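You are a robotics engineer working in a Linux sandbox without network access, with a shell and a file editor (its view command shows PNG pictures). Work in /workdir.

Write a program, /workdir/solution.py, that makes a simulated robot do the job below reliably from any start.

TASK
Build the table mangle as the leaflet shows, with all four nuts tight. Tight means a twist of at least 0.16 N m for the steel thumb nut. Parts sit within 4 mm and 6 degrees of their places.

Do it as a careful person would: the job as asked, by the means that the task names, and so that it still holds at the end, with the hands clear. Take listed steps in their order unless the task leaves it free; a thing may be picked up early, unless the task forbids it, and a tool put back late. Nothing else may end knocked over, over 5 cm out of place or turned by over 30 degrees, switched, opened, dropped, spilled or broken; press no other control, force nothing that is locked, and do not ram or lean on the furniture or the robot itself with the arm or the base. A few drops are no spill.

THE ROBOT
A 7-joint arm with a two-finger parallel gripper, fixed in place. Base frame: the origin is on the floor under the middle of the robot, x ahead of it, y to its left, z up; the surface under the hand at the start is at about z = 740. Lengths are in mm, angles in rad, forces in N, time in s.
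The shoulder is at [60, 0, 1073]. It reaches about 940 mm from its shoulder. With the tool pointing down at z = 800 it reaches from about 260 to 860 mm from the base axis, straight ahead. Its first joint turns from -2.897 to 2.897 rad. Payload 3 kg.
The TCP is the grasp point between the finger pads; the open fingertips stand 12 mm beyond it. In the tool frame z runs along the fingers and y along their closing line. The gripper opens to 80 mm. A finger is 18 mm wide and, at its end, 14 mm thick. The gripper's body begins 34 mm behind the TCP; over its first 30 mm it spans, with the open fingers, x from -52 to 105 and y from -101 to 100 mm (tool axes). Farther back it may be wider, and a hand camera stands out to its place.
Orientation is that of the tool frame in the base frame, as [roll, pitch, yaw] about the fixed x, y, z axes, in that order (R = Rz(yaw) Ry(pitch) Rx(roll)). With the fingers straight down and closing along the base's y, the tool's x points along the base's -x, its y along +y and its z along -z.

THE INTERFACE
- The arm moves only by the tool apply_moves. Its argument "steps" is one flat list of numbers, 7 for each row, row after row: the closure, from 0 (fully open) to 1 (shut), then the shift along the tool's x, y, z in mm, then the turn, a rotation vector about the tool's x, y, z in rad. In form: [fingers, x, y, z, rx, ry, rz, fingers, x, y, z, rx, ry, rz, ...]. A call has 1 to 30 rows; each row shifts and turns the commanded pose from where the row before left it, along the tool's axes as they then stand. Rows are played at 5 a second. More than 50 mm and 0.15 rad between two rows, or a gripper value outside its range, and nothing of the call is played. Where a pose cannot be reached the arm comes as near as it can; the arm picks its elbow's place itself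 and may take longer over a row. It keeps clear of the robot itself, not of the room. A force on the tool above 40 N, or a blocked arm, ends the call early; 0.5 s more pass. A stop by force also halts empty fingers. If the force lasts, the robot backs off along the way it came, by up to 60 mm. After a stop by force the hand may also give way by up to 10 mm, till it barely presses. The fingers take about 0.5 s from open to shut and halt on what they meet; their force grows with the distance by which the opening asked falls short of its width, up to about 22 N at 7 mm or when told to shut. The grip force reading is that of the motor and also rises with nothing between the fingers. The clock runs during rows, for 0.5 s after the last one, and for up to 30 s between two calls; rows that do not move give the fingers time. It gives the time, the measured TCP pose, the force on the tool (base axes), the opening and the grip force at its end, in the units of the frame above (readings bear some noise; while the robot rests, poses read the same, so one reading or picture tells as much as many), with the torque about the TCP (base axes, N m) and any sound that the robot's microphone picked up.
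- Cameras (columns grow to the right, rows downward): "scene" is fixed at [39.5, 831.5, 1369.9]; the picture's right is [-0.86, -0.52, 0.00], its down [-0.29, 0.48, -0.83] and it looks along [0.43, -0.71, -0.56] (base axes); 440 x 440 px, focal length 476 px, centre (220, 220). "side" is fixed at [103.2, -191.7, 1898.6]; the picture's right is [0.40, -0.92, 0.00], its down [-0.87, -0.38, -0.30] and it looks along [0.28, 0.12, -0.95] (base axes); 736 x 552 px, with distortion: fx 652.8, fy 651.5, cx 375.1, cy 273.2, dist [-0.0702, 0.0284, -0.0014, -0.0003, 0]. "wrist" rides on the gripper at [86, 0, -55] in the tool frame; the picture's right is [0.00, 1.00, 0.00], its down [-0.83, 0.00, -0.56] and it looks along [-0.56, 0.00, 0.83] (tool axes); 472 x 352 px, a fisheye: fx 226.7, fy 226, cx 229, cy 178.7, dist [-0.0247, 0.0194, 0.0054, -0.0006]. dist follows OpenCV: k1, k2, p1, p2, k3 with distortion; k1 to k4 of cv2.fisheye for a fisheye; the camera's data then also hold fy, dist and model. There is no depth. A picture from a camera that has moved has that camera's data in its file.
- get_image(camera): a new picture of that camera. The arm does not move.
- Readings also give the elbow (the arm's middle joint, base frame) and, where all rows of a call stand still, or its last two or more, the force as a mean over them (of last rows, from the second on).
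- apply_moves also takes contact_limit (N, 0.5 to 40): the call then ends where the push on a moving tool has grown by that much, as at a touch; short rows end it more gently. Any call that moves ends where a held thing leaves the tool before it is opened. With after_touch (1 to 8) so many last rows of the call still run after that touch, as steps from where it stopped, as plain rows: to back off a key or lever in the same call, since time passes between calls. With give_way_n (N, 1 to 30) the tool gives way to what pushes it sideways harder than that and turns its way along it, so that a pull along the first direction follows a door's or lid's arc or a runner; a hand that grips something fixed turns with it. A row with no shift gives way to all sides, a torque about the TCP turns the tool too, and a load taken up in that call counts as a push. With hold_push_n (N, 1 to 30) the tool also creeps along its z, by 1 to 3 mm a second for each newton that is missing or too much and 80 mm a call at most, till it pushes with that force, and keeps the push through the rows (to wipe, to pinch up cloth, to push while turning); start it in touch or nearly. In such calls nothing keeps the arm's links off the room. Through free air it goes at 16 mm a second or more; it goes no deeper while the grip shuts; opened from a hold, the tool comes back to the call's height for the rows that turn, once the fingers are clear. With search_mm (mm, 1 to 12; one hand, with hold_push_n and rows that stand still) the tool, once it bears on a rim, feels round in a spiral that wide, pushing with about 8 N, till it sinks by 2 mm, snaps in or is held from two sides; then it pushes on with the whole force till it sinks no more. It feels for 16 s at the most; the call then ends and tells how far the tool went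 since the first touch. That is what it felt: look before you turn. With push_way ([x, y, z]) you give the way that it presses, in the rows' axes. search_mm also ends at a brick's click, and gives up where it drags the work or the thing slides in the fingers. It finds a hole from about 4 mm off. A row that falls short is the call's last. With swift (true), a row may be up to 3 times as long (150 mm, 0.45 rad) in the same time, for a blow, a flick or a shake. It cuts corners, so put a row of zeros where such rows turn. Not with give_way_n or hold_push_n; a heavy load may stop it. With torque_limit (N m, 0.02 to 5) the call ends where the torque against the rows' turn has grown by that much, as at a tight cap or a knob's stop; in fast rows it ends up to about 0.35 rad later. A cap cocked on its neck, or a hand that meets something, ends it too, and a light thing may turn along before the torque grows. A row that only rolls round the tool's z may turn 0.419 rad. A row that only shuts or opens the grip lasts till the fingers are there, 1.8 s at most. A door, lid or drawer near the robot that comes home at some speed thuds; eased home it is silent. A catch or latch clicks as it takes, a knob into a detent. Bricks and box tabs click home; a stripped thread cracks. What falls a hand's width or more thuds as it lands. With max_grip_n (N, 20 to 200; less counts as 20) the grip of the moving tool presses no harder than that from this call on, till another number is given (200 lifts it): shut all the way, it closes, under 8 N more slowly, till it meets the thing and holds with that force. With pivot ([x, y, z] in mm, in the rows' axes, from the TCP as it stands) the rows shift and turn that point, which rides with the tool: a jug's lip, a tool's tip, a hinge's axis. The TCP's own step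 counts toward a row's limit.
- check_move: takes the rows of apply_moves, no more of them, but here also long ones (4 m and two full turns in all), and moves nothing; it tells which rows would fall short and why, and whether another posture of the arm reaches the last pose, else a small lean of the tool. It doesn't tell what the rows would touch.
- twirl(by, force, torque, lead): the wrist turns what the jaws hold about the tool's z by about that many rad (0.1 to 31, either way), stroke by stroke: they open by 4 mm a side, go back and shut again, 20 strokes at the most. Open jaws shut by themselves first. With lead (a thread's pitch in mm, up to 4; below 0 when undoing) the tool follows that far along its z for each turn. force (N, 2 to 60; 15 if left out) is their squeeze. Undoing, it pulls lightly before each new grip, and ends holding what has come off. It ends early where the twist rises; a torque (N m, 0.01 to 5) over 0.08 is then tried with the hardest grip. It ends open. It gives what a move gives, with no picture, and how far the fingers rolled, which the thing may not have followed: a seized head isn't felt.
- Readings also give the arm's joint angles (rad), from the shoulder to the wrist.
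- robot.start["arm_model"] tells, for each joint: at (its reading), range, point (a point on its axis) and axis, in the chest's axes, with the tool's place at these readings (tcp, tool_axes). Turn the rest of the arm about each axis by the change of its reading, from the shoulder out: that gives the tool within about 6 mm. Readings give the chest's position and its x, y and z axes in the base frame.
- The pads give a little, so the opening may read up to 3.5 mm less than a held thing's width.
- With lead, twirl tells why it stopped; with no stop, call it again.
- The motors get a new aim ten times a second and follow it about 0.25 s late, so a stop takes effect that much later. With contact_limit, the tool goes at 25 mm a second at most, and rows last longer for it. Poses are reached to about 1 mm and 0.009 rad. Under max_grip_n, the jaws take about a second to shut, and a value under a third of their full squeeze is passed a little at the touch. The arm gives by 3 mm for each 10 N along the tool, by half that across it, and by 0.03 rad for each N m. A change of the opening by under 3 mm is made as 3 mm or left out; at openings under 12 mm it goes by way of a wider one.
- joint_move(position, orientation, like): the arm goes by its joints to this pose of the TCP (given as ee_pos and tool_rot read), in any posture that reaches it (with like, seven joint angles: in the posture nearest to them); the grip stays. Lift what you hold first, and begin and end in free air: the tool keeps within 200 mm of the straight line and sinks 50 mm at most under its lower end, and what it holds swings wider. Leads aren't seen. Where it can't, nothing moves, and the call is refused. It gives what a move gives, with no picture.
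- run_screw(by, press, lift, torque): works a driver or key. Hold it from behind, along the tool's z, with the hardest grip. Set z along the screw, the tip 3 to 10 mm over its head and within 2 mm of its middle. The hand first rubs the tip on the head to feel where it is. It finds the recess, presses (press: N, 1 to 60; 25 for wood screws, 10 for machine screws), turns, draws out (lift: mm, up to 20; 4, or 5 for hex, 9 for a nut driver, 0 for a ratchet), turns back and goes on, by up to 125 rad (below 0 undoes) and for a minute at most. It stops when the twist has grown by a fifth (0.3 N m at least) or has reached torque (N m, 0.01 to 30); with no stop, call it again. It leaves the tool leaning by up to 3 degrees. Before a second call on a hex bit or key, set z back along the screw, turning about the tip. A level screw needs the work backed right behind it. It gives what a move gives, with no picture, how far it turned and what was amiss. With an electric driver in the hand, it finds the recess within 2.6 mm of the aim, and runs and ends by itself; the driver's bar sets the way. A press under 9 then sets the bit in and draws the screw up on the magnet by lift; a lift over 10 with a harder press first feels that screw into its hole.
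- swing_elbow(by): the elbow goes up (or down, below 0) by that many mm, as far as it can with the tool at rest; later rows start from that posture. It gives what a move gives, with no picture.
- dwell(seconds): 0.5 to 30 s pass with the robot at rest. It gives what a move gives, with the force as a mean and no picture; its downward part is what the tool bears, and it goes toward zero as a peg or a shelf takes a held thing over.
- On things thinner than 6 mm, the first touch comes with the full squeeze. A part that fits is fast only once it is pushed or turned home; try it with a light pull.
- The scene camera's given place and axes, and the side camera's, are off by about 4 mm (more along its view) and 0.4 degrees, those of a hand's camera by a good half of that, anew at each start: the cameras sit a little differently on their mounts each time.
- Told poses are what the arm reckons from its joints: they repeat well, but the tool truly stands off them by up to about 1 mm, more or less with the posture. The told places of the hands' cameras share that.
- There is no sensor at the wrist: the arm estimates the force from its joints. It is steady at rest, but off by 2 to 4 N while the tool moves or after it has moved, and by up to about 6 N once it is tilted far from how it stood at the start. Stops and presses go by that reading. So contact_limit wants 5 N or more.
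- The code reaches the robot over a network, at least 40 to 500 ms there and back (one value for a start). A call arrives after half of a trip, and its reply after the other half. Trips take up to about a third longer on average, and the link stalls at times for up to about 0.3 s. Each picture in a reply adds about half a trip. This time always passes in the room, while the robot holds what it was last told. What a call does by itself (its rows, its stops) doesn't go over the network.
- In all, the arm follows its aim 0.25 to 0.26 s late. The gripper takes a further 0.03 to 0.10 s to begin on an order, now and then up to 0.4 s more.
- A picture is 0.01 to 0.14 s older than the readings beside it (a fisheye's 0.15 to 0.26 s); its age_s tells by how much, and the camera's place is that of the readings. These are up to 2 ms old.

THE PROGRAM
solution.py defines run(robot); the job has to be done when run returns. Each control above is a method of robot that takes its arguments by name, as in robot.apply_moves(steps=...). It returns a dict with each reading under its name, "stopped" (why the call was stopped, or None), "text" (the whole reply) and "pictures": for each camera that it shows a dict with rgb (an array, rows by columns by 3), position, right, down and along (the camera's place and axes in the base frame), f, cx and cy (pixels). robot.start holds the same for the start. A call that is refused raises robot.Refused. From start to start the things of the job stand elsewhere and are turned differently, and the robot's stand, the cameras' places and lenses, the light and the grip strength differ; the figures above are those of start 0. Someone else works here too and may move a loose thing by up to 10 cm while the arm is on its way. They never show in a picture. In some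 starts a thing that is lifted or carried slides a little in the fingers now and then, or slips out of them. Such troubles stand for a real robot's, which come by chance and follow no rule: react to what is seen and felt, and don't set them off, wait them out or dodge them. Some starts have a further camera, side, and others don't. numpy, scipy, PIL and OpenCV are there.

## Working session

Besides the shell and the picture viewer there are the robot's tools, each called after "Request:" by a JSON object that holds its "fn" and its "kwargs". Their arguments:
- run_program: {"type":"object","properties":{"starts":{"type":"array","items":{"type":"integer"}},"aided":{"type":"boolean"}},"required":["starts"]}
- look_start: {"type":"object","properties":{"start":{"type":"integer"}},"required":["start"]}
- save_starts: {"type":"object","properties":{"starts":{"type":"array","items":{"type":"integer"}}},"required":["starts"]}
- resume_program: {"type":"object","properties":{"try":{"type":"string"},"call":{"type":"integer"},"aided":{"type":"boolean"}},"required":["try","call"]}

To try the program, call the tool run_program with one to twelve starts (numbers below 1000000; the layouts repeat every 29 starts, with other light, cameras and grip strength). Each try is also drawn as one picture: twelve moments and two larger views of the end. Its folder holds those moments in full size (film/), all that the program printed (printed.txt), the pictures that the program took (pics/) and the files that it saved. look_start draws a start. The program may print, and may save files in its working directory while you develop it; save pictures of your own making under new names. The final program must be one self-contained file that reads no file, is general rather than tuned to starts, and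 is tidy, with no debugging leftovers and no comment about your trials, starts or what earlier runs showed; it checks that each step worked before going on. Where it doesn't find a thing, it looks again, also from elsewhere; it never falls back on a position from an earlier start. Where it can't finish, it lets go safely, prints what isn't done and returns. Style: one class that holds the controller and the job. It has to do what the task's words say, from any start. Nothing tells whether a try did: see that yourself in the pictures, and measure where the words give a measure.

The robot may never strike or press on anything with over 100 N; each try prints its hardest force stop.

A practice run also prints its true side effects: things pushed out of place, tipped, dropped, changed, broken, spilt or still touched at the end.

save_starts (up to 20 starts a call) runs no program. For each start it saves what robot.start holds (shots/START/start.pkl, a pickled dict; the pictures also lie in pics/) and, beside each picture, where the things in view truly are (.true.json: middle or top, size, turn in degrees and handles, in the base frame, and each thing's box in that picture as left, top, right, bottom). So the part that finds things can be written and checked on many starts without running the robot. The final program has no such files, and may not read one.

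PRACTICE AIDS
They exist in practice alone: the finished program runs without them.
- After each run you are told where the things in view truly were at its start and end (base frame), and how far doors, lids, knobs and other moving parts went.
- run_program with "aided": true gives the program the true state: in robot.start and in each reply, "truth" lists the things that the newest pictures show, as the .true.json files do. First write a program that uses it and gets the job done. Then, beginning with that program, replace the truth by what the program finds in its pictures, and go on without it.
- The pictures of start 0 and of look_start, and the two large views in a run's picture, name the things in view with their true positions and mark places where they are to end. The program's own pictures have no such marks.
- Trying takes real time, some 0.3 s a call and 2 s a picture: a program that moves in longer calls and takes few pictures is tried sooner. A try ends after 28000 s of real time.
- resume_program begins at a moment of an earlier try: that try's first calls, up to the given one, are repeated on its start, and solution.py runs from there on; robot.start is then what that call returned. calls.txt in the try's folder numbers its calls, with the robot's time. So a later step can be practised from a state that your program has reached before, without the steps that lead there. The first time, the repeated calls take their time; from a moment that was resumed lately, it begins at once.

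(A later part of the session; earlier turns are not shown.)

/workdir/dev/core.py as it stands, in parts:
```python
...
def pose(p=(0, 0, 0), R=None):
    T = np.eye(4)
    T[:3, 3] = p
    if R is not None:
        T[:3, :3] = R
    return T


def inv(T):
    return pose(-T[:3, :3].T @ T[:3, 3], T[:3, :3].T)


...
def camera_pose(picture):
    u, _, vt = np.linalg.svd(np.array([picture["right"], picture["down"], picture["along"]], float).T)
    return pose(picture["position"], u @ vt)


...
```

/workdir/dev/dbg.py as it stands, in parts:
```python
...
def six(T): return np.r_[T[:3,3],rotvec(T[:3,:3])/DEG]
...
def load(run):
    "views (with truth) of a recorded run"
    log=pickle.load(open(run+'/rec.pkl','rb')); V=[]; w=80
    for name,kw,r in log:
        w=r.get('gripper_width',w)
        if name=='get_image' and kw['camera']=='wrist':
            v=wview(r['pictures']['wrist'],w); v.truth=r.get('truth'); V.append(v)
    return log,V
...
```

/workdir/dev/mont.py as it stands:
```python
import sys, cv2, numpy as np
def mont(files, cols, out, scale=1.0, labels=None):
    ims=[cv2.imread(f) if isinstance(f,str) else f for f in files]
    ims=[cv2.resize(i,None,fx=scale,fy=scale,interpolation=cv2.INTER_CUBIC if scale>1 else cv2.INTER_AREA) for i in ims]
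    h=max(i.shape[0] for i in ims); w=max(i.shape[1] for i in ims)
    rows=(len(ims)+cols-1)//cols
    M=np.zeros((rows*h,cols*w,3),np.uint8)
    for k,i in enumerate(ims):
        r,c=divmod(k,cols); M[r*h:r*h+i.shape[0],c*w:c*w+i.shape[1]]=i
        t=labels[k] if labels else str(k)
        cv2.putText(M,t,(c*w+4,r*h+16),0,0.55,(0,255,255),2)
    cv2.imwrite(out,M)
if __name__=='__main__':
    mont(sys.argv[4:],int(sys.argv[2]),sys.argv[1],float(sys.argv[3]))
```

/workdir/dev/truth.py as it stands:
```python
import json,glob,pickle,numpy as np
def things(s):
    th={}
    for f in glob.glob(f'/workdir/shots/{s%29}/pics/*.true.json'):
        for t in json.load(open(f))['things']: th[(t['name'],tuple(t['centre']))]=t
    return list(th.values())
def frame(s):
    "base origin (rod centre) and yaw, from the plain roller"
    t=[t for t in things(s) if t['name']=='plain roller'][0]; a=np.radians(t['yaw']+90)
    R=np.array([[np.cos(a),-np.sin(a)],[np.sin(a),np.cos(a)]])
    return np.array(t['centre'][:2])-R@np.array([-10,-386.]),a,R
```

```bash
cd /workdir; sed -n 290,530p dev/src/g_job.py; cat dev/tail.py; cat dev/build.py
```

```text
        last = max(i for i, seat in enumerate(STEPS) if seat.kind == kind)
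        return solids_of(self.fixed + [Record(kind=seat.kind, pose=self.base @ seat.pose) for seat in STEPS[:last]])

    def places(self, kind, in_hand, opening, near, most_turns, but=None):
        """Poses in which a held part can be laid down on a free stretch of table, the nearest first."""
        shape, obstacles = SHAPES[kind], self.obstacles(but)
        spots = sorted((spot for spot, inset in self.spots if inset > shape.half[0]), key=lambda spot: np.linalg.norm(spot - near[:2]))
        for lay in ways_to_lay(shape, in_hand)[:2]:
            if lay.turns <= most_turns:
                yield from free_places(shape, lay, in_hand, opening, spots, obstacles, joined([obstacles, self.solids_before(kind)]))

    def lay_aside(self):
        """Lays the held part down where it is easy to take up again."""
        kind, shape = self.held.kind, SHAPES[self.held.kind]
        for T in itertools.islice(self.places(kind, self.held.pose, self.held.opening, self.tool[:3, 3], 2), 0, 12, 2):
            tool = T @ inv(self.held.pose)
            if self.travel(shifted(tool, Z * 25)):
                break
        else:
            raise Setback(f"no place to lay the {kind}")
        log('LAY', kind, (inv(self.base) @ T)[:3, 3], T[2, :3])
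        self.settle(shifted(tool, Z * 12))
        self.slide(-Z * 12, 1.5, 10)
        self.check_hold()
        self.let_go()
        if abs(T[2, 2]) > 0.995:
            self.add_loose(kind, pose((*T[:2, 3], 0), rot(Z * heading(T))) @ shape.rests[-(shape.form == "roller")])
        else:
            self.lost.append(T[:3, 3])
        self.slide(-tool[:3, 2] * HOVER, 8)

    def let_go(self, gap=None):
        opening = self.held.opening if gap is None else 2 * SHAPES[self.held.kind].half[1] + 2 * gap
        self.held = None
        self.open_to(opening)

    def move_aside(self, thing):
        """Moves a loose part to a better place, or turns it nearer upright. Returns False if no grip serves."""
        shape = SHAPES[thing.kind]
        turns = max(0, turns_to_upright(shape, thing.pose) - 1)
        options = [(grip, ways_to_lay(shape, inv(grip.tool) @ thing.pose)) for grip in self.grips(thing, other_grips)]
        options = sorted(((grip.cost + lays[0].cost, grip) for grip, lays in options if lays and lays[0].turns <= turns), key=lambda o: o[0])
        for _, grip in options[:4]:
            if next(self.places(thing.kind, inv(grip.tool) @ thing.pose, grip.opening, thing.pose[:3, 3], turns, thing), None) is not None:
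                self.take(thing, grip)
                self.lay_aside()
                return True
        return False

    def clear_the_way(self):
        """Moves loose parts away from the base if the growing mangle would shut them in."""
        for thing in [thing for thing in self.loose if not thing.checked]:
            shape, later = SHAPES[thing.kind], self.solids_before(thing.kind)
            thing.checked = (bool(usable_grips(building_grips(shape, thing.pose), later, 5))
                             or any(grip.cost < 7 for grip in usable_grips(other_grips(shape, thing.pose), later, 5)))
            if not thing.checked and any(other is thing for other in self.loose):
                log('CLEAR', thing.kind)
                self.move_aside(thing)

    def fetch(self, kind):
        """Takes up a part of this kind with a grip that is fit for building."""
        for _ in range(5):
            if self.missing(kind):
                self.search(kind)
            things = [thing for thing in self.loose if thing.kind == kind]
            if not things:
                raise Setback(f"no {kind} was found")
            options = [(thing, grip) for thing in things for grip in self.grips(thing, building_grips)[:1]]
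            if options:
                return self.take(*min(options, key=lambda option: option[1].cost))
            neighbours = sorted(self.loose, key=lambda other: (other.kind != kind, gap_between(other.pose, things[0].pose)[0]))
            if not any(self.move_aside(thing) for thing in neighbours[:len(things) + 2]):
                break
        for thing in things:
            self.forget(thing)
        raise Setback(f"the {kind} cannot be taken up")

    # ------------------------------------------------------------ building

    def aim_at(self, seat, height):
        """Brings the held part this high over its seat and looks. Returns the tool's pose for the part on its seat."""
        shape = SHAPES[self.held.kind]
        self.held.pose = righted(shape, self.held.pose, -Z)
        place = inv(self.base) @ seat_for(shape, self.base @ seat.pose, self.held.pose)
        goal = shifted(self.base @ place @ inv(self.held.pose), Z * height)
        if gap_between(self.aim, goal)[0] > 15 and not self.travel(goal):
            raise Setback(f"no way to the base with the {seat.kind}")
        view = self.look()
        self.measure_hold(view)
        others = solids_of(self.fixed[1:] + [Record(kind=seat.kind, pose=view.tool @ self.held.pose)]) 
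        result = fit(SHAPES["base"], self.base, [view], (0.7, 0.7, 0.3, 0, 0, 0.002), others=others)
        log('  base %.2f n%d' % (result.score, result.count), (result.pose @ place)[:3, 3] - (self.base @ place)[:3, 3])
        return (result.pose if result.score > 0.4 else self.base) @ place @ inv(self.held.pose)

    def let_go_height(self, goal, highest):
        """How far over the goal the hand has to stop for its opened fingers to touch nothing."""
        heights = np.arange(0, highest, 1.0)
        opening = round(2 * SHAPES[self.held.kind].half[1] + 7)
        room = clearance(hand(opening), [shifted(goal, Z * height) for height in heights], solids_of(self.fixed))
        return heights[room < 0.8].max(initial=-1) + 1

    def thread(self, seat):
        """Brings the held part down over the tips of its rods. Returns the tool's goal and how far it has yet to go."""
        entry = ROD_TOP - seat.pose[2, 3] + SHAPES[seat.kind].half[2]
        for offset in np.r_[[0 * Z], [0 * Z], 1.2 * ring(4)]:
            goal = shifted(self.aim_at(seat, entry + 14), offset)
            self.settle(shifted(goal, Z * (entry + 3)))
            if self.slide(-Z * 9, 1, 8):
                return goal
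            self.slide(Z * (goal[2, 3] + entry + 14 - self.tool[2, 3]), 4)
        raise Setback(f"the {seat.kind} does not go on its rods")

    def put_on_rods(self, seat):
        goal = self.thread(seat)
        height = self.let_go_height(goal, self.tool[2, 3] - goal[2, 3])
        log('  let go at', height)
        for offset in np.r_[[0 * Z], 0.8 * ring(4)]:
            if self.slide(-Z * (self.tool[2, 3] - goal[2, 3] - height), 2, 12) or self.tool[2, 3] - goal[2, 3] < height + 2:
                break
            self.settle(shifted(goal, Z * (self.tool[2, 3] - goal[2, 3] + 2) + offset))
        self.let_go(3.5)

    def lay_in(self, seat):
        """Lowers the pan or a roller between the rods."""
        height = ROD_TOP + 14 - seat.pose[2, 3] + SHAPES[seat.kind].half[2]
        for lower in (26, 0):
            goal = self.aim_at(seat, height)
            self.settle(shifted(goal, Z * height))
            if not self.slide(-Z * (height - lower), 3 if lower else 1.5, 10) and self.tool[2, 3] - goal[2, 3] > 2.5:
                raise Setback(f"the {seat.kind} met something above its seat")
            height = lower
        self.let_go(3.5)

    def screw_on(self, seat):
        goal = self.thread(seat)
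        self.slide(-Z * 6, 0.7, 6)
        self.held = None
        self.tighten()
        log('  nut height', self.tool[2, 3] - goal[2, 3])

    def tighten(self):
        """Turns the nut between the fingers down till it is tight."""
        for _ in range(4):
            self.read(self.robot.twirl(by=25, force=15, torque=NUT_TORQUE, lead=NUT_PITCH))
            log('twirl', self.reply['text'].replace('\n', ' | '))
            self.aim, self.closure = self.tool, 1 - self.opening / 80
            if "torque asked for" in (self.reply["stopped"] or ""):
                return
        raise Setback("the nut does not come tight")

    def hook_on(self, seat):
        """Hooks the board on its pegs aslant, as the roller leaves no room for a finger behind it."""
        shape = SHAPES[seat.kind]
        goal = self.aim_at(seat, 125)
        pivot = self.base @ pose((PEG_X, 0, PEG_TOP))
        level = inv(pivot) @ shifted(goal, Z * (PEG_TOP - seat.pose[2, 3] + shape.half[2]))

        def aslant(angle, sunk, back=0):
            return backed(pivot @ pose((0, 0, -sunk), rot(-Y * angle * DEG)) @ level, back)

        if not self.travel(aslant(24, 0, 50)):
            raise Setback("no way to the pegs")
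        before = self.held.pose
        self.measure_hold(self.look())
        level = level @ before @ inv(self.held.pose)
        self.settle(aslant(24, 0, 20))
        self.slide(self.aim[:3, 2] * 12, 2, 10)
        self.settle(aslant(24, 0, 8))
        bias = self.aim @ inv(aslant(24, 0, 8))
        way = [bias @ aslant(*step) for step in ((24, -2), (24, 0), (23, 1.5), (22, 3), (20, 4), (18, 5))]
        self.play(paced(self.aim, way, 1, 0.02), contact_limit=12)
        self.let_go(2)
        self.slide(-self.aim[:3, 2] * 50, 4)

    def inspect(self, seat):
        """Looks at a seat from the front. Returns the pose of the part on it or above it, or None."""
        shape, place = SHAPES[seat.kind], self.base @ seat.pose
        self.open_to(80)
        if not self.travel(self.over_base(min(seat.pose[0, 3], 0) - 55, 0.4 * seat.pose[1, 3], 235, 180)):
            raise Setback("no way to look at the mangle")
        view = self.look()
        others = solids_of([thing for thing in self.fixed if thing is not self.placed])
        free = shape.form in ("pan", "roller")
        spread = (1 + free, 1 + 2 * free, 3, 0.03 * (shape.half[0] > 50), 0.03 + 0.1 * (shape.form == "board"), 0.015 * free)
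        rises = np.arange(0, max(ROD_TOP - seat.pose[2, 3] + shape.half[2], 10), 8)
        fits = [fit(shape, shifted(place, Z * rise), [view], spread, self.base[:3, :3], others) for rise in rises]
        for f in fits: log('  seat %.2f n%d' % (f.score, f.count), (inv(self.base) @ f.pose)[:3, 3] - seat.pose[:3, 3], '%.1f' % (gap_between(f.pose, place)[1] / DEG))
        return fits[0].pose

    def build(self, seat):
        self.fetch(seat.kind)
        form = SHAPES[seat.kind].form
        if seat.kind == "thumb nut":
            self.screw_on(seat)
        elif form in ("bar", "collar"):
            self.put_on_rods(seat)
        elif form == "board":
            self.hook_on(seat)
        else:
            self.lay_in(seat)
        self.placed = Record(kind=seat.kind, pose=self.base @ seat.pose)
        self.fixed.append(self.placed)
        self.left.pop(0)
        self.withdraw()
        self.inspect(seat)

    def recover(self):
        if self.held:
            self.withdraw(Z)
            self.lay_aside()
        else:
            self.withdraw()

    def run(self):
        self.locate_base()
        self.survey(np.pi, 320)
        setbacks, shaken = 0, False
        while self.left and setbacks < 8:
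            try:
                if shaken:
                    self.recover()
                shaken = False
                log('STEP', len(STEPS) - len(self.left), self.left[0].kind, 'clock', self.reply['clock'])
                self.clear_the_way()
                self.build(self.left[0])
                setbacks = 0
            except Setback as setback:
                print("Setback:", setback)
                setbacks, shaken = setbacks + 1, True
        print("left", [seat.kind for seat in self.left])


def run(robot):
    MangleBuilder(robot).run()


# ---- dev recorder
import pickle, traceback, time
np.set_printoptions(suppress=True, precision=1, linewidth=200)
CALLS=[0]
def log(*a): print('[%d]'%CALLS[0],*a,flush=True)
class Recorder:
    def __init__(s, robot):
        s.robot=robot; s.start=robot.start; s.Refused=robot.Refused; s.log=[('start',{},robot.start)]; s.job=None
    def __getattr__(s, name):
        def call(**kw):
            r=getattr(s.robot,name)(**kw); CALLS[0]+=1
            if name=='get_image' and s.job is not None:
                j=s.job; r['state']=pickle.dumps({k:getattr(j,k) for k in ('mount','lens','base','fixed','loose','held','opening')})
            s.log.append((name,kw,r)); return r
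        return call
def run(robot):
    rec=Recorder(robot); t0=time.time()
    import contextlib
    try:
        with open('log.txt','w') as f, contextlib.redirect_stdout(f):
            rec.job=MangleBuilder(rec)
            try: rec.job.run()
            except Exception: traceback.print_exc(file=f)
    finally: pickle.dump(rec.log,open('rec.pkl','wb'))
    L=open('log.txt').read().split('\n')
    print('calls',CALLS[0],'real %.0f cpu %.0f'%(time.time()-t0,time.process_time()),*[l[:110] for l in L if l and l[0] not in '[ '],sep=' | ')
"python dev/build.py [dev]: concatenates dev/src into dev/core.py (and solution.py with final / dev)"
import glob,sys
src=''.join(open(f).read() for f in sorted(glob.glob('/workdir/dev/src/*.py')))
open('/workdir/dev/core.py','w').write(src+'\ndef log(*a): pass\n')
if 'final' in sys.argv:
    import re
    open('/workdir/solution.py','w').write(''.join(l for l in src.splitlines(True) if not re.search(r'(^|[ :])log\(',l)))
if 'dev' in sys.argv: open('/workdir/solution.py','w').write(src+open('/workdir/dev/tail.py').read())
```

```bash
cd /workdir; cat dev/dbg.py; cat dev/t11.py; ls runs | tail -8; ls runs/017_start27 | head -20
```

```text
import sys,pickle,glob,json,time; sys.path.insert(0,'/workdir/dev')
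import os; os.system('python /workdir/dev/build.py')
from core import *
import core
from mont import mont
np.set_printoptions(suppress=True, precision=2, linewidth=180)
NOM=pose((86,0,-55),np.array([[0,1,0],[-.8266,0,-.5628],[-.5628,0,.8266]]).T)
def hand_of(tool,w): return solids_at(joined([fingers(round(w)),PALM]),tool)
def wview(pic,w=80):
    v=make_view(pic); v.tool=v.told@inv(NOM); v.hand=hand_of(v.tool,w); return v
def draw(view,items,k=3,crop=None,others=None):
    im=cv2.resize(np.clip(view.rgb,0,255).astype(np.uint8)[...,::-1],None,fx=k,fy=k,interpolation=cv2.INTER_CUBIC); allp=[]
    for shape,T in items:
        s=visible_edges(shape,T,view,others)
        if not len(s.points): continue
        off,st=nearest_edges(s,1.5); allp.append(s.pixels)
        for p,o,g in zip(s.pixels,off,st):
            cv2.circle(im,tuple(np.rint(((p+.5)*k-.5)*8).astype(int)),8,(0,255,0) if g>.3 and abs(o)<.8 else (255,0,255),-1,cv2.LINE_AA,3)
    if crop and allp:
        c=(np.concatenate(allp).min(0)+np.concatenate(allp).max(0))/2; x,y=np.clip(c-crop/2,0,np.array(view.rgb.shape[1::-1])-crop).astype(int)*k
        im=im[y:y+crop*k,x:x+crop*k]
    return im
def tpose(t):
    n=t['name']; yaw=t['yaw']+(0 if n in('drip pan','feed board') else 90)
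    T=pose(t['centre'],rot(Z*yaw*DEG))
    return T@pose((-22,0,0)) if n=='crank roller' else T
def six(T): return np.r_[T[:3,3],rotvec(T[:3,:3])/DEG]
import truth as TR
def load(run):
    "views (with truth) of a recorded run"
    log=pickle.load(open(run+'/rec.pkl','rb')); V=[]; w=80
    for name,kw,r in log:
        w=r.get('gripper_width',w)
        if name=='get_image' and kw['camera']=='wrist':
            v=wview(r['pictures']['wrist'],w); v.truth=r.get('truth'); V.append(v)
    return log,V
def true_base(s):
    o,a,R=TR.frame(s); return pose((*o,740),rot(Z*a))
def dims(make,p0,items,iters=3,prior=1.0):
    "items: list of (views, T, spread, others); joint linear solve for dims with per-item pose free"
    p=np.array(p0,float)
    for it in range(iters):
        sh=make(p); alts=[make(p+0.02*e) for e in np.eye(len(p))]; H=np.eye(len(p))/prior**2; g=(p0-p)/prior**2; sc=[]
        for item in items:
            views,T,spread,others=item
            r=fit(sh,T,views,spread,others=others); T=item[1]=r.pose; sc.append(r.score); Js=[];Ks=[];os_=[];ws=[]
            for v in views:
                s=visible_edges(sh,T,v,others)
                if len(s.points)<5: continue
                off,st=nearest_edges(s,2.0); J=[]
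                for a in alts:
                    q=visible_edges(a,T,v,others)
                    i=np.linalg.norm(s.points[:,None]-q.points,axis=2).argmin(1); d=((q.pixels[i]-s.pixels)*s.normal).sum(1)/0.02
                    J.append(np.where(np.abs(d)<8,d,0))
                K=[((project(v,moved(pose(T[:3,3]+e[:3],rot(e[3:])@T[:3,:3]),s.points))-s.pixels)*s.normal).sum(1)/0.01 for e in np.diag(spread)*0.01]
                Js.append(np.array(J).T); Ks.append(np.array(K).T); os_.append(off); ws.append(s.weight*st/(1+(off/1.0)**2)**2)
            if not Js: continue
            J,K,o,w=map(np.concatenate,(Js,Ks,os_,ws)); A=np.linalg.inv(K.T*w@K+np.eye(6)); B=J.T*w@K
            H+=J.T*w@J-B@A@B.T; g+=J.T@(w*o)-B@A@(K.T@(w*o))
        p=p+np.linalg.solve(H,g); print(p,'score %.3f'%np.mean(sc))
    return p
def calibrated():
    "all survey runs, calibrated: list of (start, views, base pose, log)"
    out=[]
    for r in sorted(glob.glob('/workdir/runs/016*'))+['/workdir/runs/015_start201']:
        s=int(r.split('start')[1]); log,V=load(r); B=true_base(s)
        f=fit(SHAPES['base'],B,[v for v in V[:16] if np.linalg.norm(v.tool[:2,3]-B[:2,3])<140],(3,3,.5,0,0,.01),search=6,mount=np.eye(4))
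        for v in V: v.pose=v.told@f.mount
        out.append((s,V,f.pose,log))
    return out
def paint(v):
    im=np.zeros(v.rgb.shape,np.uint8); im[v.open]=(255,0,255)
    for n,c in [('table',(140,120,100)),('paper',(255,255,255)),('cream',(150,220,240)),('black',(50,50,50)),('yellow',(0,160,255)),('green',(0,130,0)),('blue',(255,60,0)),('red',(0,0,255))]: im[v.colours[n]]=c
    return im
def bgr(v): return np.clip(v.rgb,0,255).astype(np.uint8)[...,::-1].copy()
from dbg import *
def layout(s):
    B=true_base(s); K=[Record(kind='base',pose=B),Record(kind='rack',pose=B@pose((-10,-276,44))),Record(kind='leaflet',pose=B@pose((215,0,0)))]
    L=[Record(kind=t['name'],pose=tpose(t)) for t in TR.things(s)]
    for t in L:
        if t.kind=='crank roller': t.pose=K[1].pose.copy()
    return B,K,L
if __name__=='__main__':
  for s in range(29):
    t0=time.time(); B,K,L=layout(s); out=''
    for st in STEPS:
        c=[t for t in L if t.kind==st.kind]; sh=SHAPES[st.kind]
        if c:
            opts=[(usable_grips(building_grips(sh,t.pose),solids_of(K+[u for u in L if u is not t])),t) for t in c]
            ok=[o for o in opts if o[0]]
            if ok: t=min(ok,key=lambda o:o[0][0].cost)[1]
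            else:
                t=c[0]; g=usable_grips(other_grips(sh,t.pose),solids_of(K+[u for u in L if u is not t])); p=(inv(B)@t.pose)[:2,3]
                out+=' %s r%.0f (%.0f,%.0f):%s'%(st.kind.split()[0],np.linalg.norm((t.pose[:3,3]-SHOULDER)[:2]),*p,'%d lean%.0f w%d'%(len(g),np.degrees(np.arccos(min(1,-g[0].tool[2,2]))),g[0].width) if g else 'NONE')
            L=[u for u in L if u is not t]
        K.append(Record(kind=st.kind,pose=B@st.pose))
    print(s,out,'%.1fs'%(time.time()-t0))
016_start200
016_start209
016_start213
016_start214
016_start216
016_start223
016_start225
017_start27
calls.txt
film
film.png
log.txt
pics
printed.txt
rec.pkl
solution.py
```

```bash
cd /workdir; grep -v "play.*{} None" runs/017_start27/log.txt | grep -v "  seat " | cut -c1-170 | sed -n 20,125p
```

```text
[54] found cream bearing 1.18 False [538.3 293.7 761. ] [0. 0. 1.]
[54] found black bearing 1.10 False [670.1  27.9 752.9] [0. 0. 1.]
[54] found black bearing 1.18 False [650.2  98.3 752.8] [0. 0. 1.]
[54] found thumb nut 1.16 False [ 441.4 -197.3  747.9] [0. 0. 1.]
[54] found thumb nut 1.16 False [ 556.8 -469.4  748.1] [0. 0. 1.]
[54] found thumb nut 1.03 False [ 388.2 -404.4  748.1] [0. 0. 1.]
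[54] STEP 0 black bearing clock 63.9
[54] TAKE black bearing [125.8  26.9  13. ] w 24.0 38 lean 0 cost 0.1
[58] hover 1.18 0.84 [ 0.2  0.1 -0.5]
[64] play 12 {'contact_limit': 12} None [671.   27.6 762.9] [0.1 0.5 0.2] 38.2 [0.2, -0.6, 0.2] []
[69] play 5 {'contact_limit': 10} None [670.5  28.1 758.2] [0.2 0.4 0.1] 38.2 [0.1, 0.7, 0.0] []
[74]   hold 0.68 n103 [-0.1  0.6  0.1] [ 0.  -0.7  0.1]
[74]   hold 0.69 n103 [-0.2  0.6  0.2] [ 0.  -0.9  0.1]
[74]   base 0.67 n235 [0.6 0.1 0. ]
[79] play 10 {'contact_limit': 8} None [544.8 109.4 917. ] [-0.2  0.1  0.7] 23.7 [0.8, -0.7, -1.3] []
[79]   let go at 67.0
[80] play 28 {'contact_limit': 12} None [544.7 109.4 865.7] [-0.3  0.1  1.7] 23.7 [2.7, 0.9, -0.4] []
[86] STEP 1 black bearing clock 138.2
[86] TAKE black bearing [106.1  97.3  13. ] w 24.0 38 lean 0 cost 2.7
[90] hover 0.86 0.86 [-0.4 -0.3 -0.1]
[96] play 12 {'contact_limit': 12} None [649.6  97.4 763.3] [-1.2  0.1  1. ] 38.5 [-0.3, 1.0, 0.6] []
[101] play 5 {'contact_limit': 10} None [649.6  97.4 758.6] [-1.  -0.1  1. ] 38.5 [-0.2, -0.2, 0.2] []
[106]   hold 0.73 n102 [-1.3  0.7  0.2] [ 0.  -0.3  0.1]
[106]   hold 0.78 n103 [-1.8  0.8  0.6] [ 0.  -0.7  0.1]
[106]   base 0.70 n213 [-0.5 -0.4  0. ]
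[111] play 10 {'contact_limit': 8} None [ 543.3 -109.7  917.4] [-1.   0.4  0. ] 23.7 [1.3, -0.2, -0.5] []
[111]   let go at 66.0
[112] play 28 {'contact_limit': 12} None [ 543.  -110.5  863.3] [-1.3 -0.4 -0.7] 23.7 [-0.8, -0.7, -0.2] []
[118] STEP 2 drip pan clock 197.1
[118] TAKE red buffer [-181.1  223.3    9. ] w 19.6 34 lean 0 cost 1.2
[122] hover 1.01 0.77 [-0.6  0.1  0. ]
[128] play 12 {'contact_limit': 12} None [362.4 223.8 758.8] [-1.1  0.4  0. ] 34.1 [-0.7, 0.2, 1.5] []
[133] play 5 {'contact_limit': 10} None [361.7 222.9 754.4] [-1.5  0.1  0.3] 34.1 [0.4, -0.5, 0.2] []
[137] LAY red buffer [-180.  240.    9.] [0. 0. 1.]
[142] play 9 {'contact_limit': 10} None [363.6 239.7 754.4] [-0.5  0.4  0.2] 14.0 [-0.6, -0.5, 0.6] []
[144] TAKE red buffer [-235.5  181.6    9. ] w 19.6 34 lean 0 cost 3.0
[147] hover 1.03 0.80 [-0.4  0.2  0. ]
[153] play 12 {'contact_limit': 12} None [307.2 181.  759.1] [-0.7 -0.2  0.4] 34.1 [0.6, 0.6, 0.4] []
[158] play 5 {'contact_limit': 10} None [307.9 180.8 754.8] [-0.8 -0.5  0.6] 34.1 [0.6, -0.9, -0.3] []
[162] LAY red buffer [-210.  180.    9.] [0. 0. 1.]
[167] play 9 {'contact_limit': 10} None [333.4 179.6 755.1] [-0.7  0.4  0.3] 14.3 [0.0, -0.2, 0.9] []
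[169] TAKE red buffer [-210.  180.    9.] w 19.6 34 lean 0 cost 1.1
[172] hover 1.06 0.80 [0.4 0.1 0. ]
[178] play 12 {'contact_limit': 12} None [334.3 179.5 758.6] [-0.8  0.3  0.1] 34.3 [0.2, -0.7, 0.5] []
[183] play 5 {'contact_limit': 10} None [333.6 180.  753.8] [-1.1  0.3  0.1] 34.3 [-0.7, -1.2, -0.2] []
[184] play 3 {} stopped in row 1: the force on the tool passed its limit at 40 N (the readings are from after the stop); the commanded pose is now the measured one [334. 
Setback: stopped in row 1: the force on the tool passed its limit at 40 N (the readings are from after the stop); the commanded pose is now the measured one
[185] STEP 2 drip pan clock 295.1
[185] TAKE red buffer [-209.6  180.1    9. ] w 19.6 34 lean 0 cost 1.2
[189] hover 1.04 0.78 [-0.2  0.3  0.1]
[195] play 12 {'contact_limit': 12} None [333.3 180.5 759.4] [-1.   0.1 -0.4] 34.1 [0.4, -1.0, 0.8] []
[200] play 5 {'contact_limit': 10} None [333.9 180.1 754.2] [-0.6  0.2 -0.4] 34.1 [-0.7, -0.8, -0.4] []
[204] LAY red buffer [-210.  180.    9.] [0. 0. 1.]
[209] play 9 {'contact_limit': 10} None [334.6 180.1 754.2] [-0.2  0.  -0.3] 15.1 [0.1, -0.4, 0.6] []
[211] TAKE red buffer [-210.  180.    9.] w 19.6 34 lean 0 cost 1.1
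[214] hover 1.06 0.81 [1.  0.4 0.1]
[220] play 12 {'contact_limit': 12} None [334.8 180.2 758.6] [-0.4 -0.  -0.3] 34.1 [-0.4, -0.2, -0.6] []
[225] play 5 {'contact_limit': 10} None [335.  179.7 754.5] [-0.5 -0.8  0.9] 34.1 [-0.6, -1.1, 0.6] []
[226] play 3 {} stopped in row 1: the force on the tool passed its limit at 40 N (the readings are from after the stop); the commanded pose is now the measured one [334.6
Setback: stopped in row 1: the force on the tool passed its limit at 40 N (the readings are from after the stop); the commanded pose is now the measured one
[227] STEP 2 drip pan clock 354.2
[227] TAKE red buffer [-209.   180.4    9.1] w 19.6 34 lean 0 cost 1.2
[231] hover 1.06 0.80 [ 0.  -0.2  0. ]
[237] play 12 {'contact_limit': 12} None [335.  180.6 759.2] [-0.1  0.7 -0.6] 34.1 [0.6, -1.1, 1.3] []
[242] play 5 {'contact_limit': 10} None [334.7 180.  754.6] [ 0.1 -0.   0. ] 34.1 [0.0, -1.0, 0.9] []
[246] LAY red buffer [-210.  180.    9.] [0. 0. 1.]
[251] play 9 {'contact_limit': 10} None [334.1 179.8 754.3] [-0.1  0.3 -0.1] 14.0 [1.0, -0.8, 0.5] []
[253] TAKE red buffer [-210.  180.    9.] w 19.6 34 lean 0 cost 1.1
[256] hover 1.03 0.81 [ 0.4 -0.1  0. ]
[262] play 12 {'contact_limit': 12} None [334.6 179.6 759.4] [-0.3  0.4  0.4] 34.1 [0.1, -0.5, 0.8] []
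[267] play 5 {'contact_limit': 10} None [334.  179.9 755. ] [-0.6  0.5  0.5] 34.1 [-0.5, -0.4, 0.8] []
[271] LAY red buffer [-210.  180.    9.] [0. 0. 1.]
[276] play 9 {'contact_limit': 10} None [333.8 180.3 754.4] [-0.7  0.3  0.5] 14.0 [0.0, -1.4, -1.0] []
[278] TAKE red buffer [-210.  180.    9.] w 19.6 34 lean 0 cost 1.1
[281] hover 1.02 0.82 [ 0.2 -0.4  0. ]
[287] play 12 {'contact_limit': 12} None [333.9 179.8 758.8] [-0.4 -0.  -0.1] 34.1 [-0.8, -0.5, 0.9] []
[292] play 5 {'contact_limit': 10} None [333.9 178.8 754.4] [-0.3 -0.3  0.4] 34.1 [1.0, -1.6, 0.3] []
[296] LAY red buffer [-210.  180.    9.] [0. 0. 1.]
[299] play 9 {'contact_limit': 10} None [333.5 179.  754.9] [-0.9 -0.5  0.5] 14.0 [0.2, -0.1, 1.5] []
[301] TAKE red buffer [-210.  180.    9.] w 19.6 34 lean 0 cost 1.1
[304] hover 1.07 0.82 [ 0.1 -0.1  0.1]
[310] play 12 {'contact_limit': 12} None [333.9 180.  759.2] [-0.9 -0.6  0.3] 34.1 [0.0, -0.9, 2.4] []
[315] play 5 {'contact_limit': 10} None [334.2 179.9 754.4] [-0.5 -0.1  1. ] 34.1 [-0.9, -0.5, 0.0] []
[319] LAY red buffer [-210.  180.    9.] [0. 0. 1.]
[324] play 9 {'contact_limit': 10} None [334.3 179.8 754.6] [-0.2  0.1  0.8] 14.0 [0.5, -1.5, 1.4] []
[326] TAKE red buffer [-210.  180.    9.] w 19.6 34 lean 0 cost 1.1
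[329] hover 1.06 0.79 [1.  0.  0.1]
[335] play 12 {'contact_limit': 12} None [334.9 180.4 758.5] [-0.4  0.3  0.4] 34.1 [-0.9, -0.1, -0.3] []
[340] play 5 {'contact_limit': 10} None [334.6 179.2 753.5] [-0.7 -0.2  1. ] 34.1 [-0.6, 0.1, 0.5] []
[344] LAY red buffer [-210.   180.     9.2] [0. 0. 1.]
[349] play 9 {'contact_limit': 10} None [333.7 179.3 754. ] [-0.1 -0.3  2. ] 14.0 [0.4, -1.5, 0.5] []
Setback: the drip pan cannot be taken up
[352] STEP 2 drip pan clock 531.0
[359] found drip pan 0.98 False [412.9 111.4 749.2] [0. 0. 1.]
[359] TAKE red buffer [-210.  180.    9.] w 19.6 34 lean 0 cost 1.1
[363] hover 1.05 0.82 [ 0.2 -0.   0. ]
[369] play 12 {'contact_limit': 12} None [333.8 179.4 758.5] [-0.6 -0.8  0.9] 34.3 [0.3, -0.6, 1.6] []
[374] play 5 {'contact_limit': 10} None [334.1 180.  754.9] [-0.6 -0.   1.5] 34.3 [-0.2, -1.6, 0.9] []
[378] LAY red buffer [-210.  180.    9.] [0. 0. 1.]
[383] play 9 {'contact_limit': 10} None [334.  180.1 754.6] [-0.5 -0.5  1.4] 14.0 [0.2, -0.2, 0.6] []
[385] TAKE red buffer [-210.  180.    9.] w 19.6 34 lean 0 cost 1.1
[388] hover 1.04 0.82 [ 0.4 -0.   0.1]
[394] play 12 {'contact_limit': 12} None [334.1 180.  759.5] [-0.5 -0.3  1.7] 34.1 [-0.7, 0.0, -0.2] []
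[399] play 5 {'contact_limit': 10} None [334.1 180.  754.6] [-0.4 -0.   2.3] 34.1 [-0.3, -0.8, 0.1] []
[403] LAY red buffer [-210.  180.    9.] [0. 0. 1.]
[408] play 9 {'contact_limit': 10} None [333.9 180.5 754.9] [-0.3 -0.2  2.4] 14.0 [0.4, -0.4, -0.1] []
```

View /workdir/runs/017_start27/film.png

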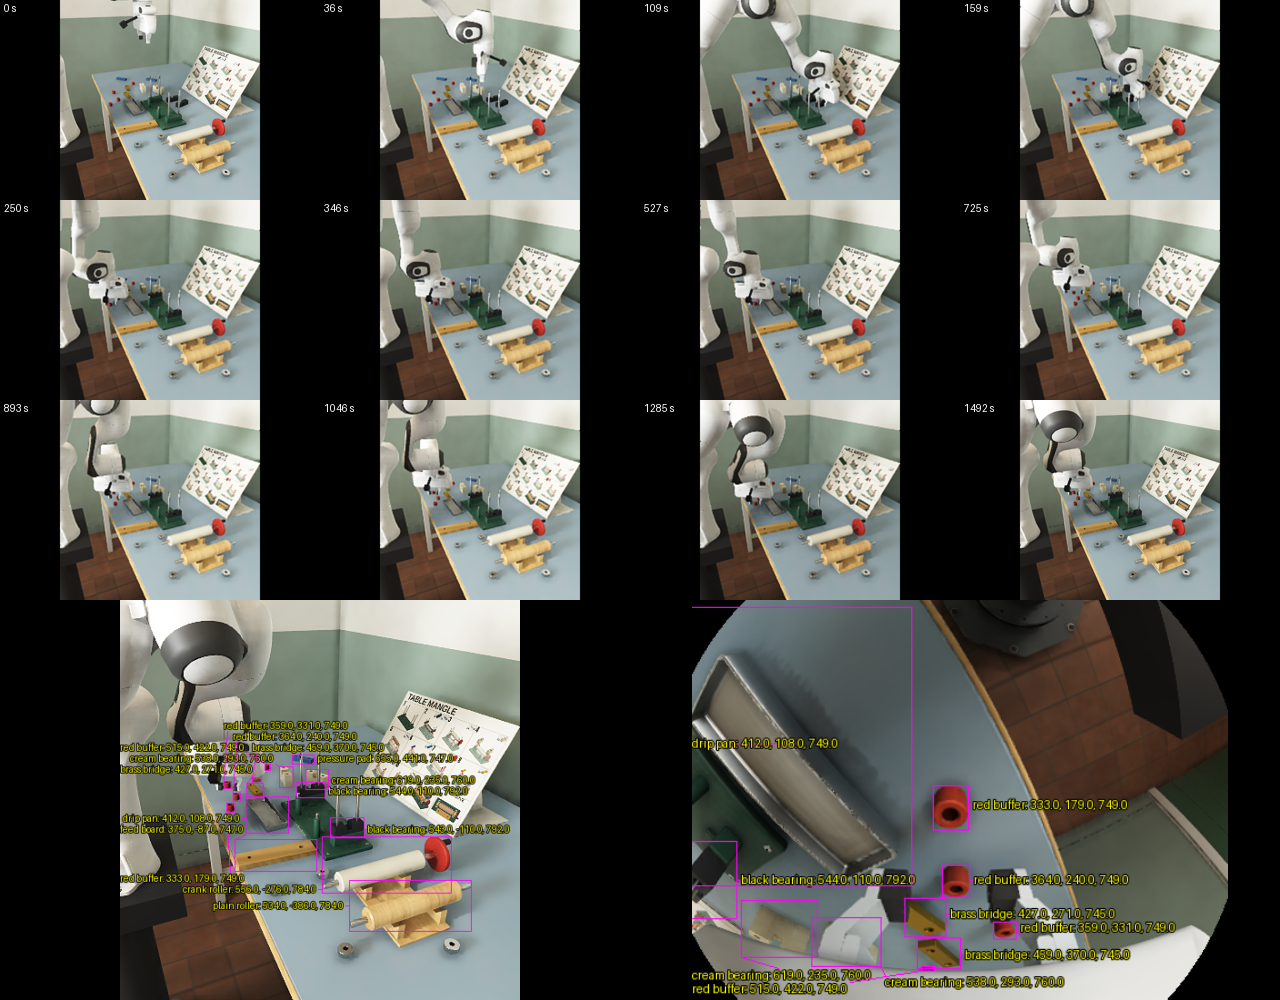

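```bash
cd /workdir; sed -n '/^\[58\]/,/^\[86\]/p' runs/017_start27/log.txt | grep -v "  seat " | cut -c1-150; sed -n '/^\[178\]/,/^\[185\]/p' runs/017_start27/log.txt | cut -c1-330; ls -ld --time-style=full-iso runs/016* runs/015* runs/014*; ls -l --time-style=full-iso runs/016*/rec.pkl
```

```text
[58] hover 1.18 0.84 [ 0.2  0.1 -0.5]
[59] play 3 {} None [670.4  28.8 796.6] [0.1 0.8 0.3] 38.2 [-0.4, -1.2, 0.3] []
[60] play 2 {} None [670.   27.5 796.5] [-0.3  0.4  0.4] 38.2 [0.0, -0.8, 0.5] []
[61] play 2 {} None [670.2  28.3 796.5] [-0.4  0.7  0.6] 38.2 [0.7, -0.6, -0.2] []
[62] play 2 {} None [670.2  28.1 796.4] [-0.5  0.8  0.6] 38.2 [-0.3, 0.1, -0.2] []
[63] play 2 {} None [670.8  27.4 795.4] [-0.1  0.3 -0.3] 38.2 [-0.9, 0.1, 0.2] []
[64] play 12 {'contact_limit': 12} None [671.   27.6 762.9] [0.1 0.5 0.2] 38.2 [0.2, -0.6, 0.2] []
[65] play 2 {} None [670.2  27.7 763.5] [-0.   0.2  0.3] 38.2 [-0.6, -0.2, -0.2] []
[66] play 2 {} None [670.1  27.5 763.4] [-0.2 -0.2  0.4] 38.2 [0.2, -0.6, 0.2] []
[67] play 2 {} None [670.6  28.5 763.2] [0.  0.3 0.2] 38.2 [-0.4, -1.4, -0.3] []
[68] play 2 {} None [670.6  28.2 763.3] [0.3 0.5 0.2] 38.2 [-0.6, -1.2, -0.2] []
[69] play 5 {'contact_limit': 10} None [670.5  28.1 758.2] [0.2 0.4 0.1] 38.2 [0.1, 0.7, 0.0] []
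[70] play 3 {} None [670.4  28.1 758.1] [ 0.1  0.4 -0. ] 23.7 [-0.4, 0.6, 0.0] []
[71] play 5 {} None [670.8  28.3 788.7] [0.5 0.6 0.6] 23.7 [-1.0, -0.7, -0.2] []
[73] play 12 {} None [543.9 110.4 936.7] [-0.3 -0.2  0.1] 23.7 [-1.0, -0.5, 0.5] []
[74]   hold 0.68 n103 [-0.1  0.6  0.1] [ 0.  -0.7  0.1]
[74]   hold 0.69 n103 [-0.2  0.6  0.2] [ 0.  -0.9  0.1]
[74]   base 0.67 n235 [0.6 0.1 0. ]
[75] play 4 {} None [544.8 110.3 926.4] [-0.2  0.1  0.8] 23.7 [-0.2, -0.4, 0.3] []
[76] play 2 {} None [544.5 110.3 925.2] [-0.3  0.4  0.3] 23.7 [0.1, -1.8, -0.3] []
[77] play 2 {} None [544.7 110.4 925.8] [-0.3  0.8  0.4] 23.7 [0.6, -1.5, 0.4] []
[78] play 2 {} None [544.3 109.2 925.6] [-0.7 -0.1  0.3] 23.7 [0.6, -1.1, -0.2] []
[79] play 10 {'contact_limit': 8} None [544.8 109.4 917. ] [-0.2  0.1  0.7] 23.7 [0.8, -0.7, -1.3] []
[79]   let go at 67.0
[80] play 28 {'contact_limit': 12} None [544.7 109.4 865.7] [-0.3  0.1  1.7] 23.7 [2.7, 0.9, -0.4] []
[81] play 3 {} None [543.5 109.  865.4] [-1.5 -0.3  1.4] 30.7 [0.3, 0.4, -0.4] []
[82] play 10 {} None [544.8 109.3 935.5] [-1.4 -0.1  1.5] 30.7 [0.1, -1.0, -0.5] []
[83] play 3 {} None [544.8 109.2 935.6] [-1.4 -0.2  1.6] 80.1 [0.2, -1.1, -0.6] []
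[85] play 4 {} None [488.2  44.2 975.6] [-1.1 -0.2  0.8] 80.1 [0.0, 1.2, 0.8] []
[178] play 12 {'contact_limit': 12} None [334.3 179.5 758.6] [-0.8  0.3  0.1] 34.3 [0.2, -0.7, 0.5] []
[179] play 2 {} None [334.3 179.8 759.7] [-0.7  0.3  0.8] 34.3 [0.2, -0.6, -0.5] []
[180] play 2 {} None [334.  180.3 758.7] [-0.9  0.7  0.5] 34.3 [0.5, -0.6, -0.5] []
[181] play 2 {} None [334.6 179.3 758.9] [-0.5  0.1  0.3] 34.3 [0.7, 0.6, 0.1] []
[182] play 2 {} None [333.9 180.5 758.7] [-0.8  0.8  0. ] 34.3 [-1.1, 0.4, 0.0] []
[183] play 5 {'contact_limit': 10} None [333.6 180.  753.8] [-1.1  0.3  0.1] 34.3 [-0.7, -1.2, -0.2] []
[184] play 3 {} stopped in row 1: the force on the tool passed its limit at 40 N (the readings are from after the stop); the commanded pose is now the measured one [334.  180.2 755.7] [-0.7  0.5  2. ] 14.0 [0.5, -0.4, 5.1] []
Setback: stopped in row 1: the force on the tool passed its limit at 40 N (the readings are from after the stop); the commanded pose is now the measured one
[185] play 6 {} None [333.1 180.1 790. ] [-0.7 -0.1 -0.7] 14.0 [0.5, -0.5, 0.3] []
drwxr-xr-x 4 agent agent 4096 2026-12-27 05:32:17.259540003 +0000 runs/014_start116
drwxr-xr-x 4 agent agent 4096 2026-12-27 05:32:44.519538779 +0000 runs/014_start29
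drwxr-xr-x 4 agent agent 4096 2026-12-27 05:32:31.075539383 +0000 runs/014_start58
drwxr-xr-x 4 agent agent 4096 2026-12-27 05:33:12.523537521 +0000 runs/014_start87
drwxr-xr-x 4 agent agent 4096 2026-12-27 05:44:52.319506094 +0000 runs/015_start200
drwxr-xr-x 4 agent agent 4096 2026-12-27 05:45:58.807503108 +0000 runs/015_start201
drwxr-xr-x 4 agent agent 4096 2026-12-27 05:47:45.431498320 +0000 runs/016_start200
drwxr-xr-x 4 agent agent 4096 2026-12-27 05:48:01.039497619 +0000 runs/016_start209
drwxr-xr-x 4 agent agent 4096 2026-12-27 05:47:43.483498408 +0000 runs/016_start213
drwxr-xr-x 4 agent agent 4096 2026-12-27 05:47:48.363498188 +0000 runs/016_start214
drwxr-xr-x 4 agent agent 4096 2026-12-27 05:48:03.363497515 +0000 runs/016_start216
drwxr-xr-x 4 agent agent 4096 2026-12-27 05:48:08.323497292 +0000 runs/016_start223
drwxr-xr-x 4 agent agent 4096 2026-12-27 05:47:55.183497882 +0000 runs/016_start225
-rw-r--r-- 1 agent agent 18552153 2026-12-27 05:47:38.735498621 +0000 runs/016_start200/rec.pkl
-rw-r--r-- 1 agent agent 19057689 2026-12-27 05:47:54.655497906 +0000 runs/016_start209/rec.pkl
-rw-r--r-- 1 agent agent 17036509 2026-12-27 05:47:36.803498708 +0000 runs/016_start213/rec.pkl
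-rw-r--r-- 1 agent agent 18552862 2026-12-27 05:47:41.431158268 +0000 runs/016_start214/rec.pkl
-rw-r--r-- 1 agent agent 18552453 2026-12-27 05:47:56.807497809 +0000 runs/016_start216/rec.pkl
-rw-r--r-- 1 agent agent 18047796 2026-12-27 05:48:01.883497581 +0000 runs/016_start223/rec.pkl
-rw-r--r-- 1 agent agent 18552655 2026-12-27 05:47:48.299498191 +0000 runs/016_start225/rec.pkl
```

```bash
cd /workdir; cat > dev/t12.py <<'E'
from dbg import *
log=pickle.load(open('runs/017_start27/rec.pkl','rb'))
def tp(r): return pose(r['ee_pos'],Rotation.from_euler('xyz',r['tool_rot']).as_matrix())
L=inv(tp(log[0][2]))@camera_pose(log[0][2]['pictures']['wrist'])
n=0
for i,(name,kw,r) in enumerate(log):
    if name=='get_image' and n<14:
        n+=1; T=camera_pose(r['pictures']['wrist'])@inv(L); P=tp(log[i-1][2])
        print(i,six(inv(P)@T), list(r.keys()) if n==1 else '', six(inv(tp(r))@T) if 'ee_pos' in r else '')
for i in (70,71,134,135,184,226): print(i,log[i][2]['gripper_width'],log[i][2]['grasp_force'],log[i][2]['wrist_force'])
print(log[184][2]['text'])
for i in range(59,70): r=log[i][2]; print(i,np.array(r['joint angles'])*1000 if 'joint angles' in r else r.keys(), r['tool_rot'],r['clock'])
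E
python dev/t12.py
```

```text
3 [-0.19  0.16  0.01  0.05  0.01  0.08] ['stopped', 'text', 'taken', 'pictures', 'state'] 
6 [ 0.    0.05 -0.24  0.07 -0.1   0.07]  
9 [-0.4   0.11  0.01 -0.01 -0.02  0.08]  
12 [-0.21  0.23  0.49  0.15 -0.    0.04]  
15 [-0.3  -0.13 -0.21  0.01 -0.01  0.07]  
18 [ 1.01  0.38 -0.01 -0.06 -0.03  0.  ]  
21 [-0.37  0.1  -0.    0.05  0.04  0.2 ]  
24 [-0.66 -0.8  -0.04  0.13  0.08  0.17]  
27 [-0.22 -1.6   0.17  0.09  0.09  0.1 ]  
30 [ 0.82 -1.65  0.18  0.09  0.17  0.1 ]  
33 [-0.2  -0.33 -0.19  0.01 -0.02  0.1 ]  
36 [-0.22 -0.76  0.09  0.05 -0.01  0.14]  
39 [-0.37 -0.55 -0.09  0.07  0.03  0.1 ]  
42 [-0.02  0.05 -0.65  0.05 -0.01  0.1 ]  
70 23.7 36.3 [-0.4, 0.6, 0.0]
71 23.7 35.8 [-1.0, -0.7, -0.2]
134 14.0 36.2 [0.0, -0.1, 0.9]
135 14.0 36.1 [1.4, -0.4, -0.5]
184 14.0 36.7 [0.5, -0.4, 5.1]
226 15.1 35.9 [-5.7, -1.0, 9.8]
clock: 293.2
ee_pos: [334.0, 180.2, 755.7]
tool_rot: [-3.136, 0.003, -2.049]
wrist_force: [0.5, -0.4, 5.1]
mean force: [-0.83, -0.97, 2.17]
wrist_torque: [-0.01, 0.2, -0.06]
gripper_width: 14.0
grasp_force: 36.7
joint angles: [0.639, 0.311, 0.044, 2.868, 0.387, -0.045, -0.799]
elbow: [198.0, 107.1, 1348.9]
joints allow a turn about the tool's z of: [3.491, -4.014]
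chest position: [-0.2, -0.0, 1072.8]
chest axes: [[1.0, 0.0, 0.0001], [0.0, 1.0, 0.0], [-0.0001, 0.0, 1.0]]
stops so far: 1, the hardest at 40 N
stopped in row 1: the force on the tool passed its limit at 40 N (the readings are from after the stop); the commanded pose is now the measured one
59 [   2.  611.   44. 1969.  -40.  564. -216.] [3.138, 0.0, -2.853] 94.7
60 [   2.  611.   42. 1970.  -38.  562. -209.] [3.138, 0.0, -2.862] 95.8
61 [  14.  611.   33. 1972.  -49.  557. -195.] [-3.133, 0.002, -2.863] 97.0
62 [   0.  611.   44. 1969.  -40.  562. -216.] [3.138, 0.0, -2.854] 98.1
63 [   7.  614.   38. 1963.  -44.  565. -206.] [-3.142, -0.003, -2.861] 99.2
64 [   9.  688.   35. 1943.  -47.  515. -204.] [-3.142, -0.003, -2.861] 102.4
65 [   9.  686.   35. 1946.  -47.  513. -202.] [-3.142, -0.003, -2.861] 103.5
66 [  12.  684.   33. 1951.  -52.  501. -206.] [-3.136, 0.004, -2.852] 104.7
67 [   2.  686.   42. 1948.  -40.  508. -209.] [3.135, 0.002, -2.861] 105.8
68 [  10.  686.   35. 1944.  -47.  515. -202.] [-3.141, -0.003, -2.86] 106.9
69 [  10.  698.   35. 1941.  -47.  506. -202.] [-3.141, -0.003, -2.86] 108.7
```

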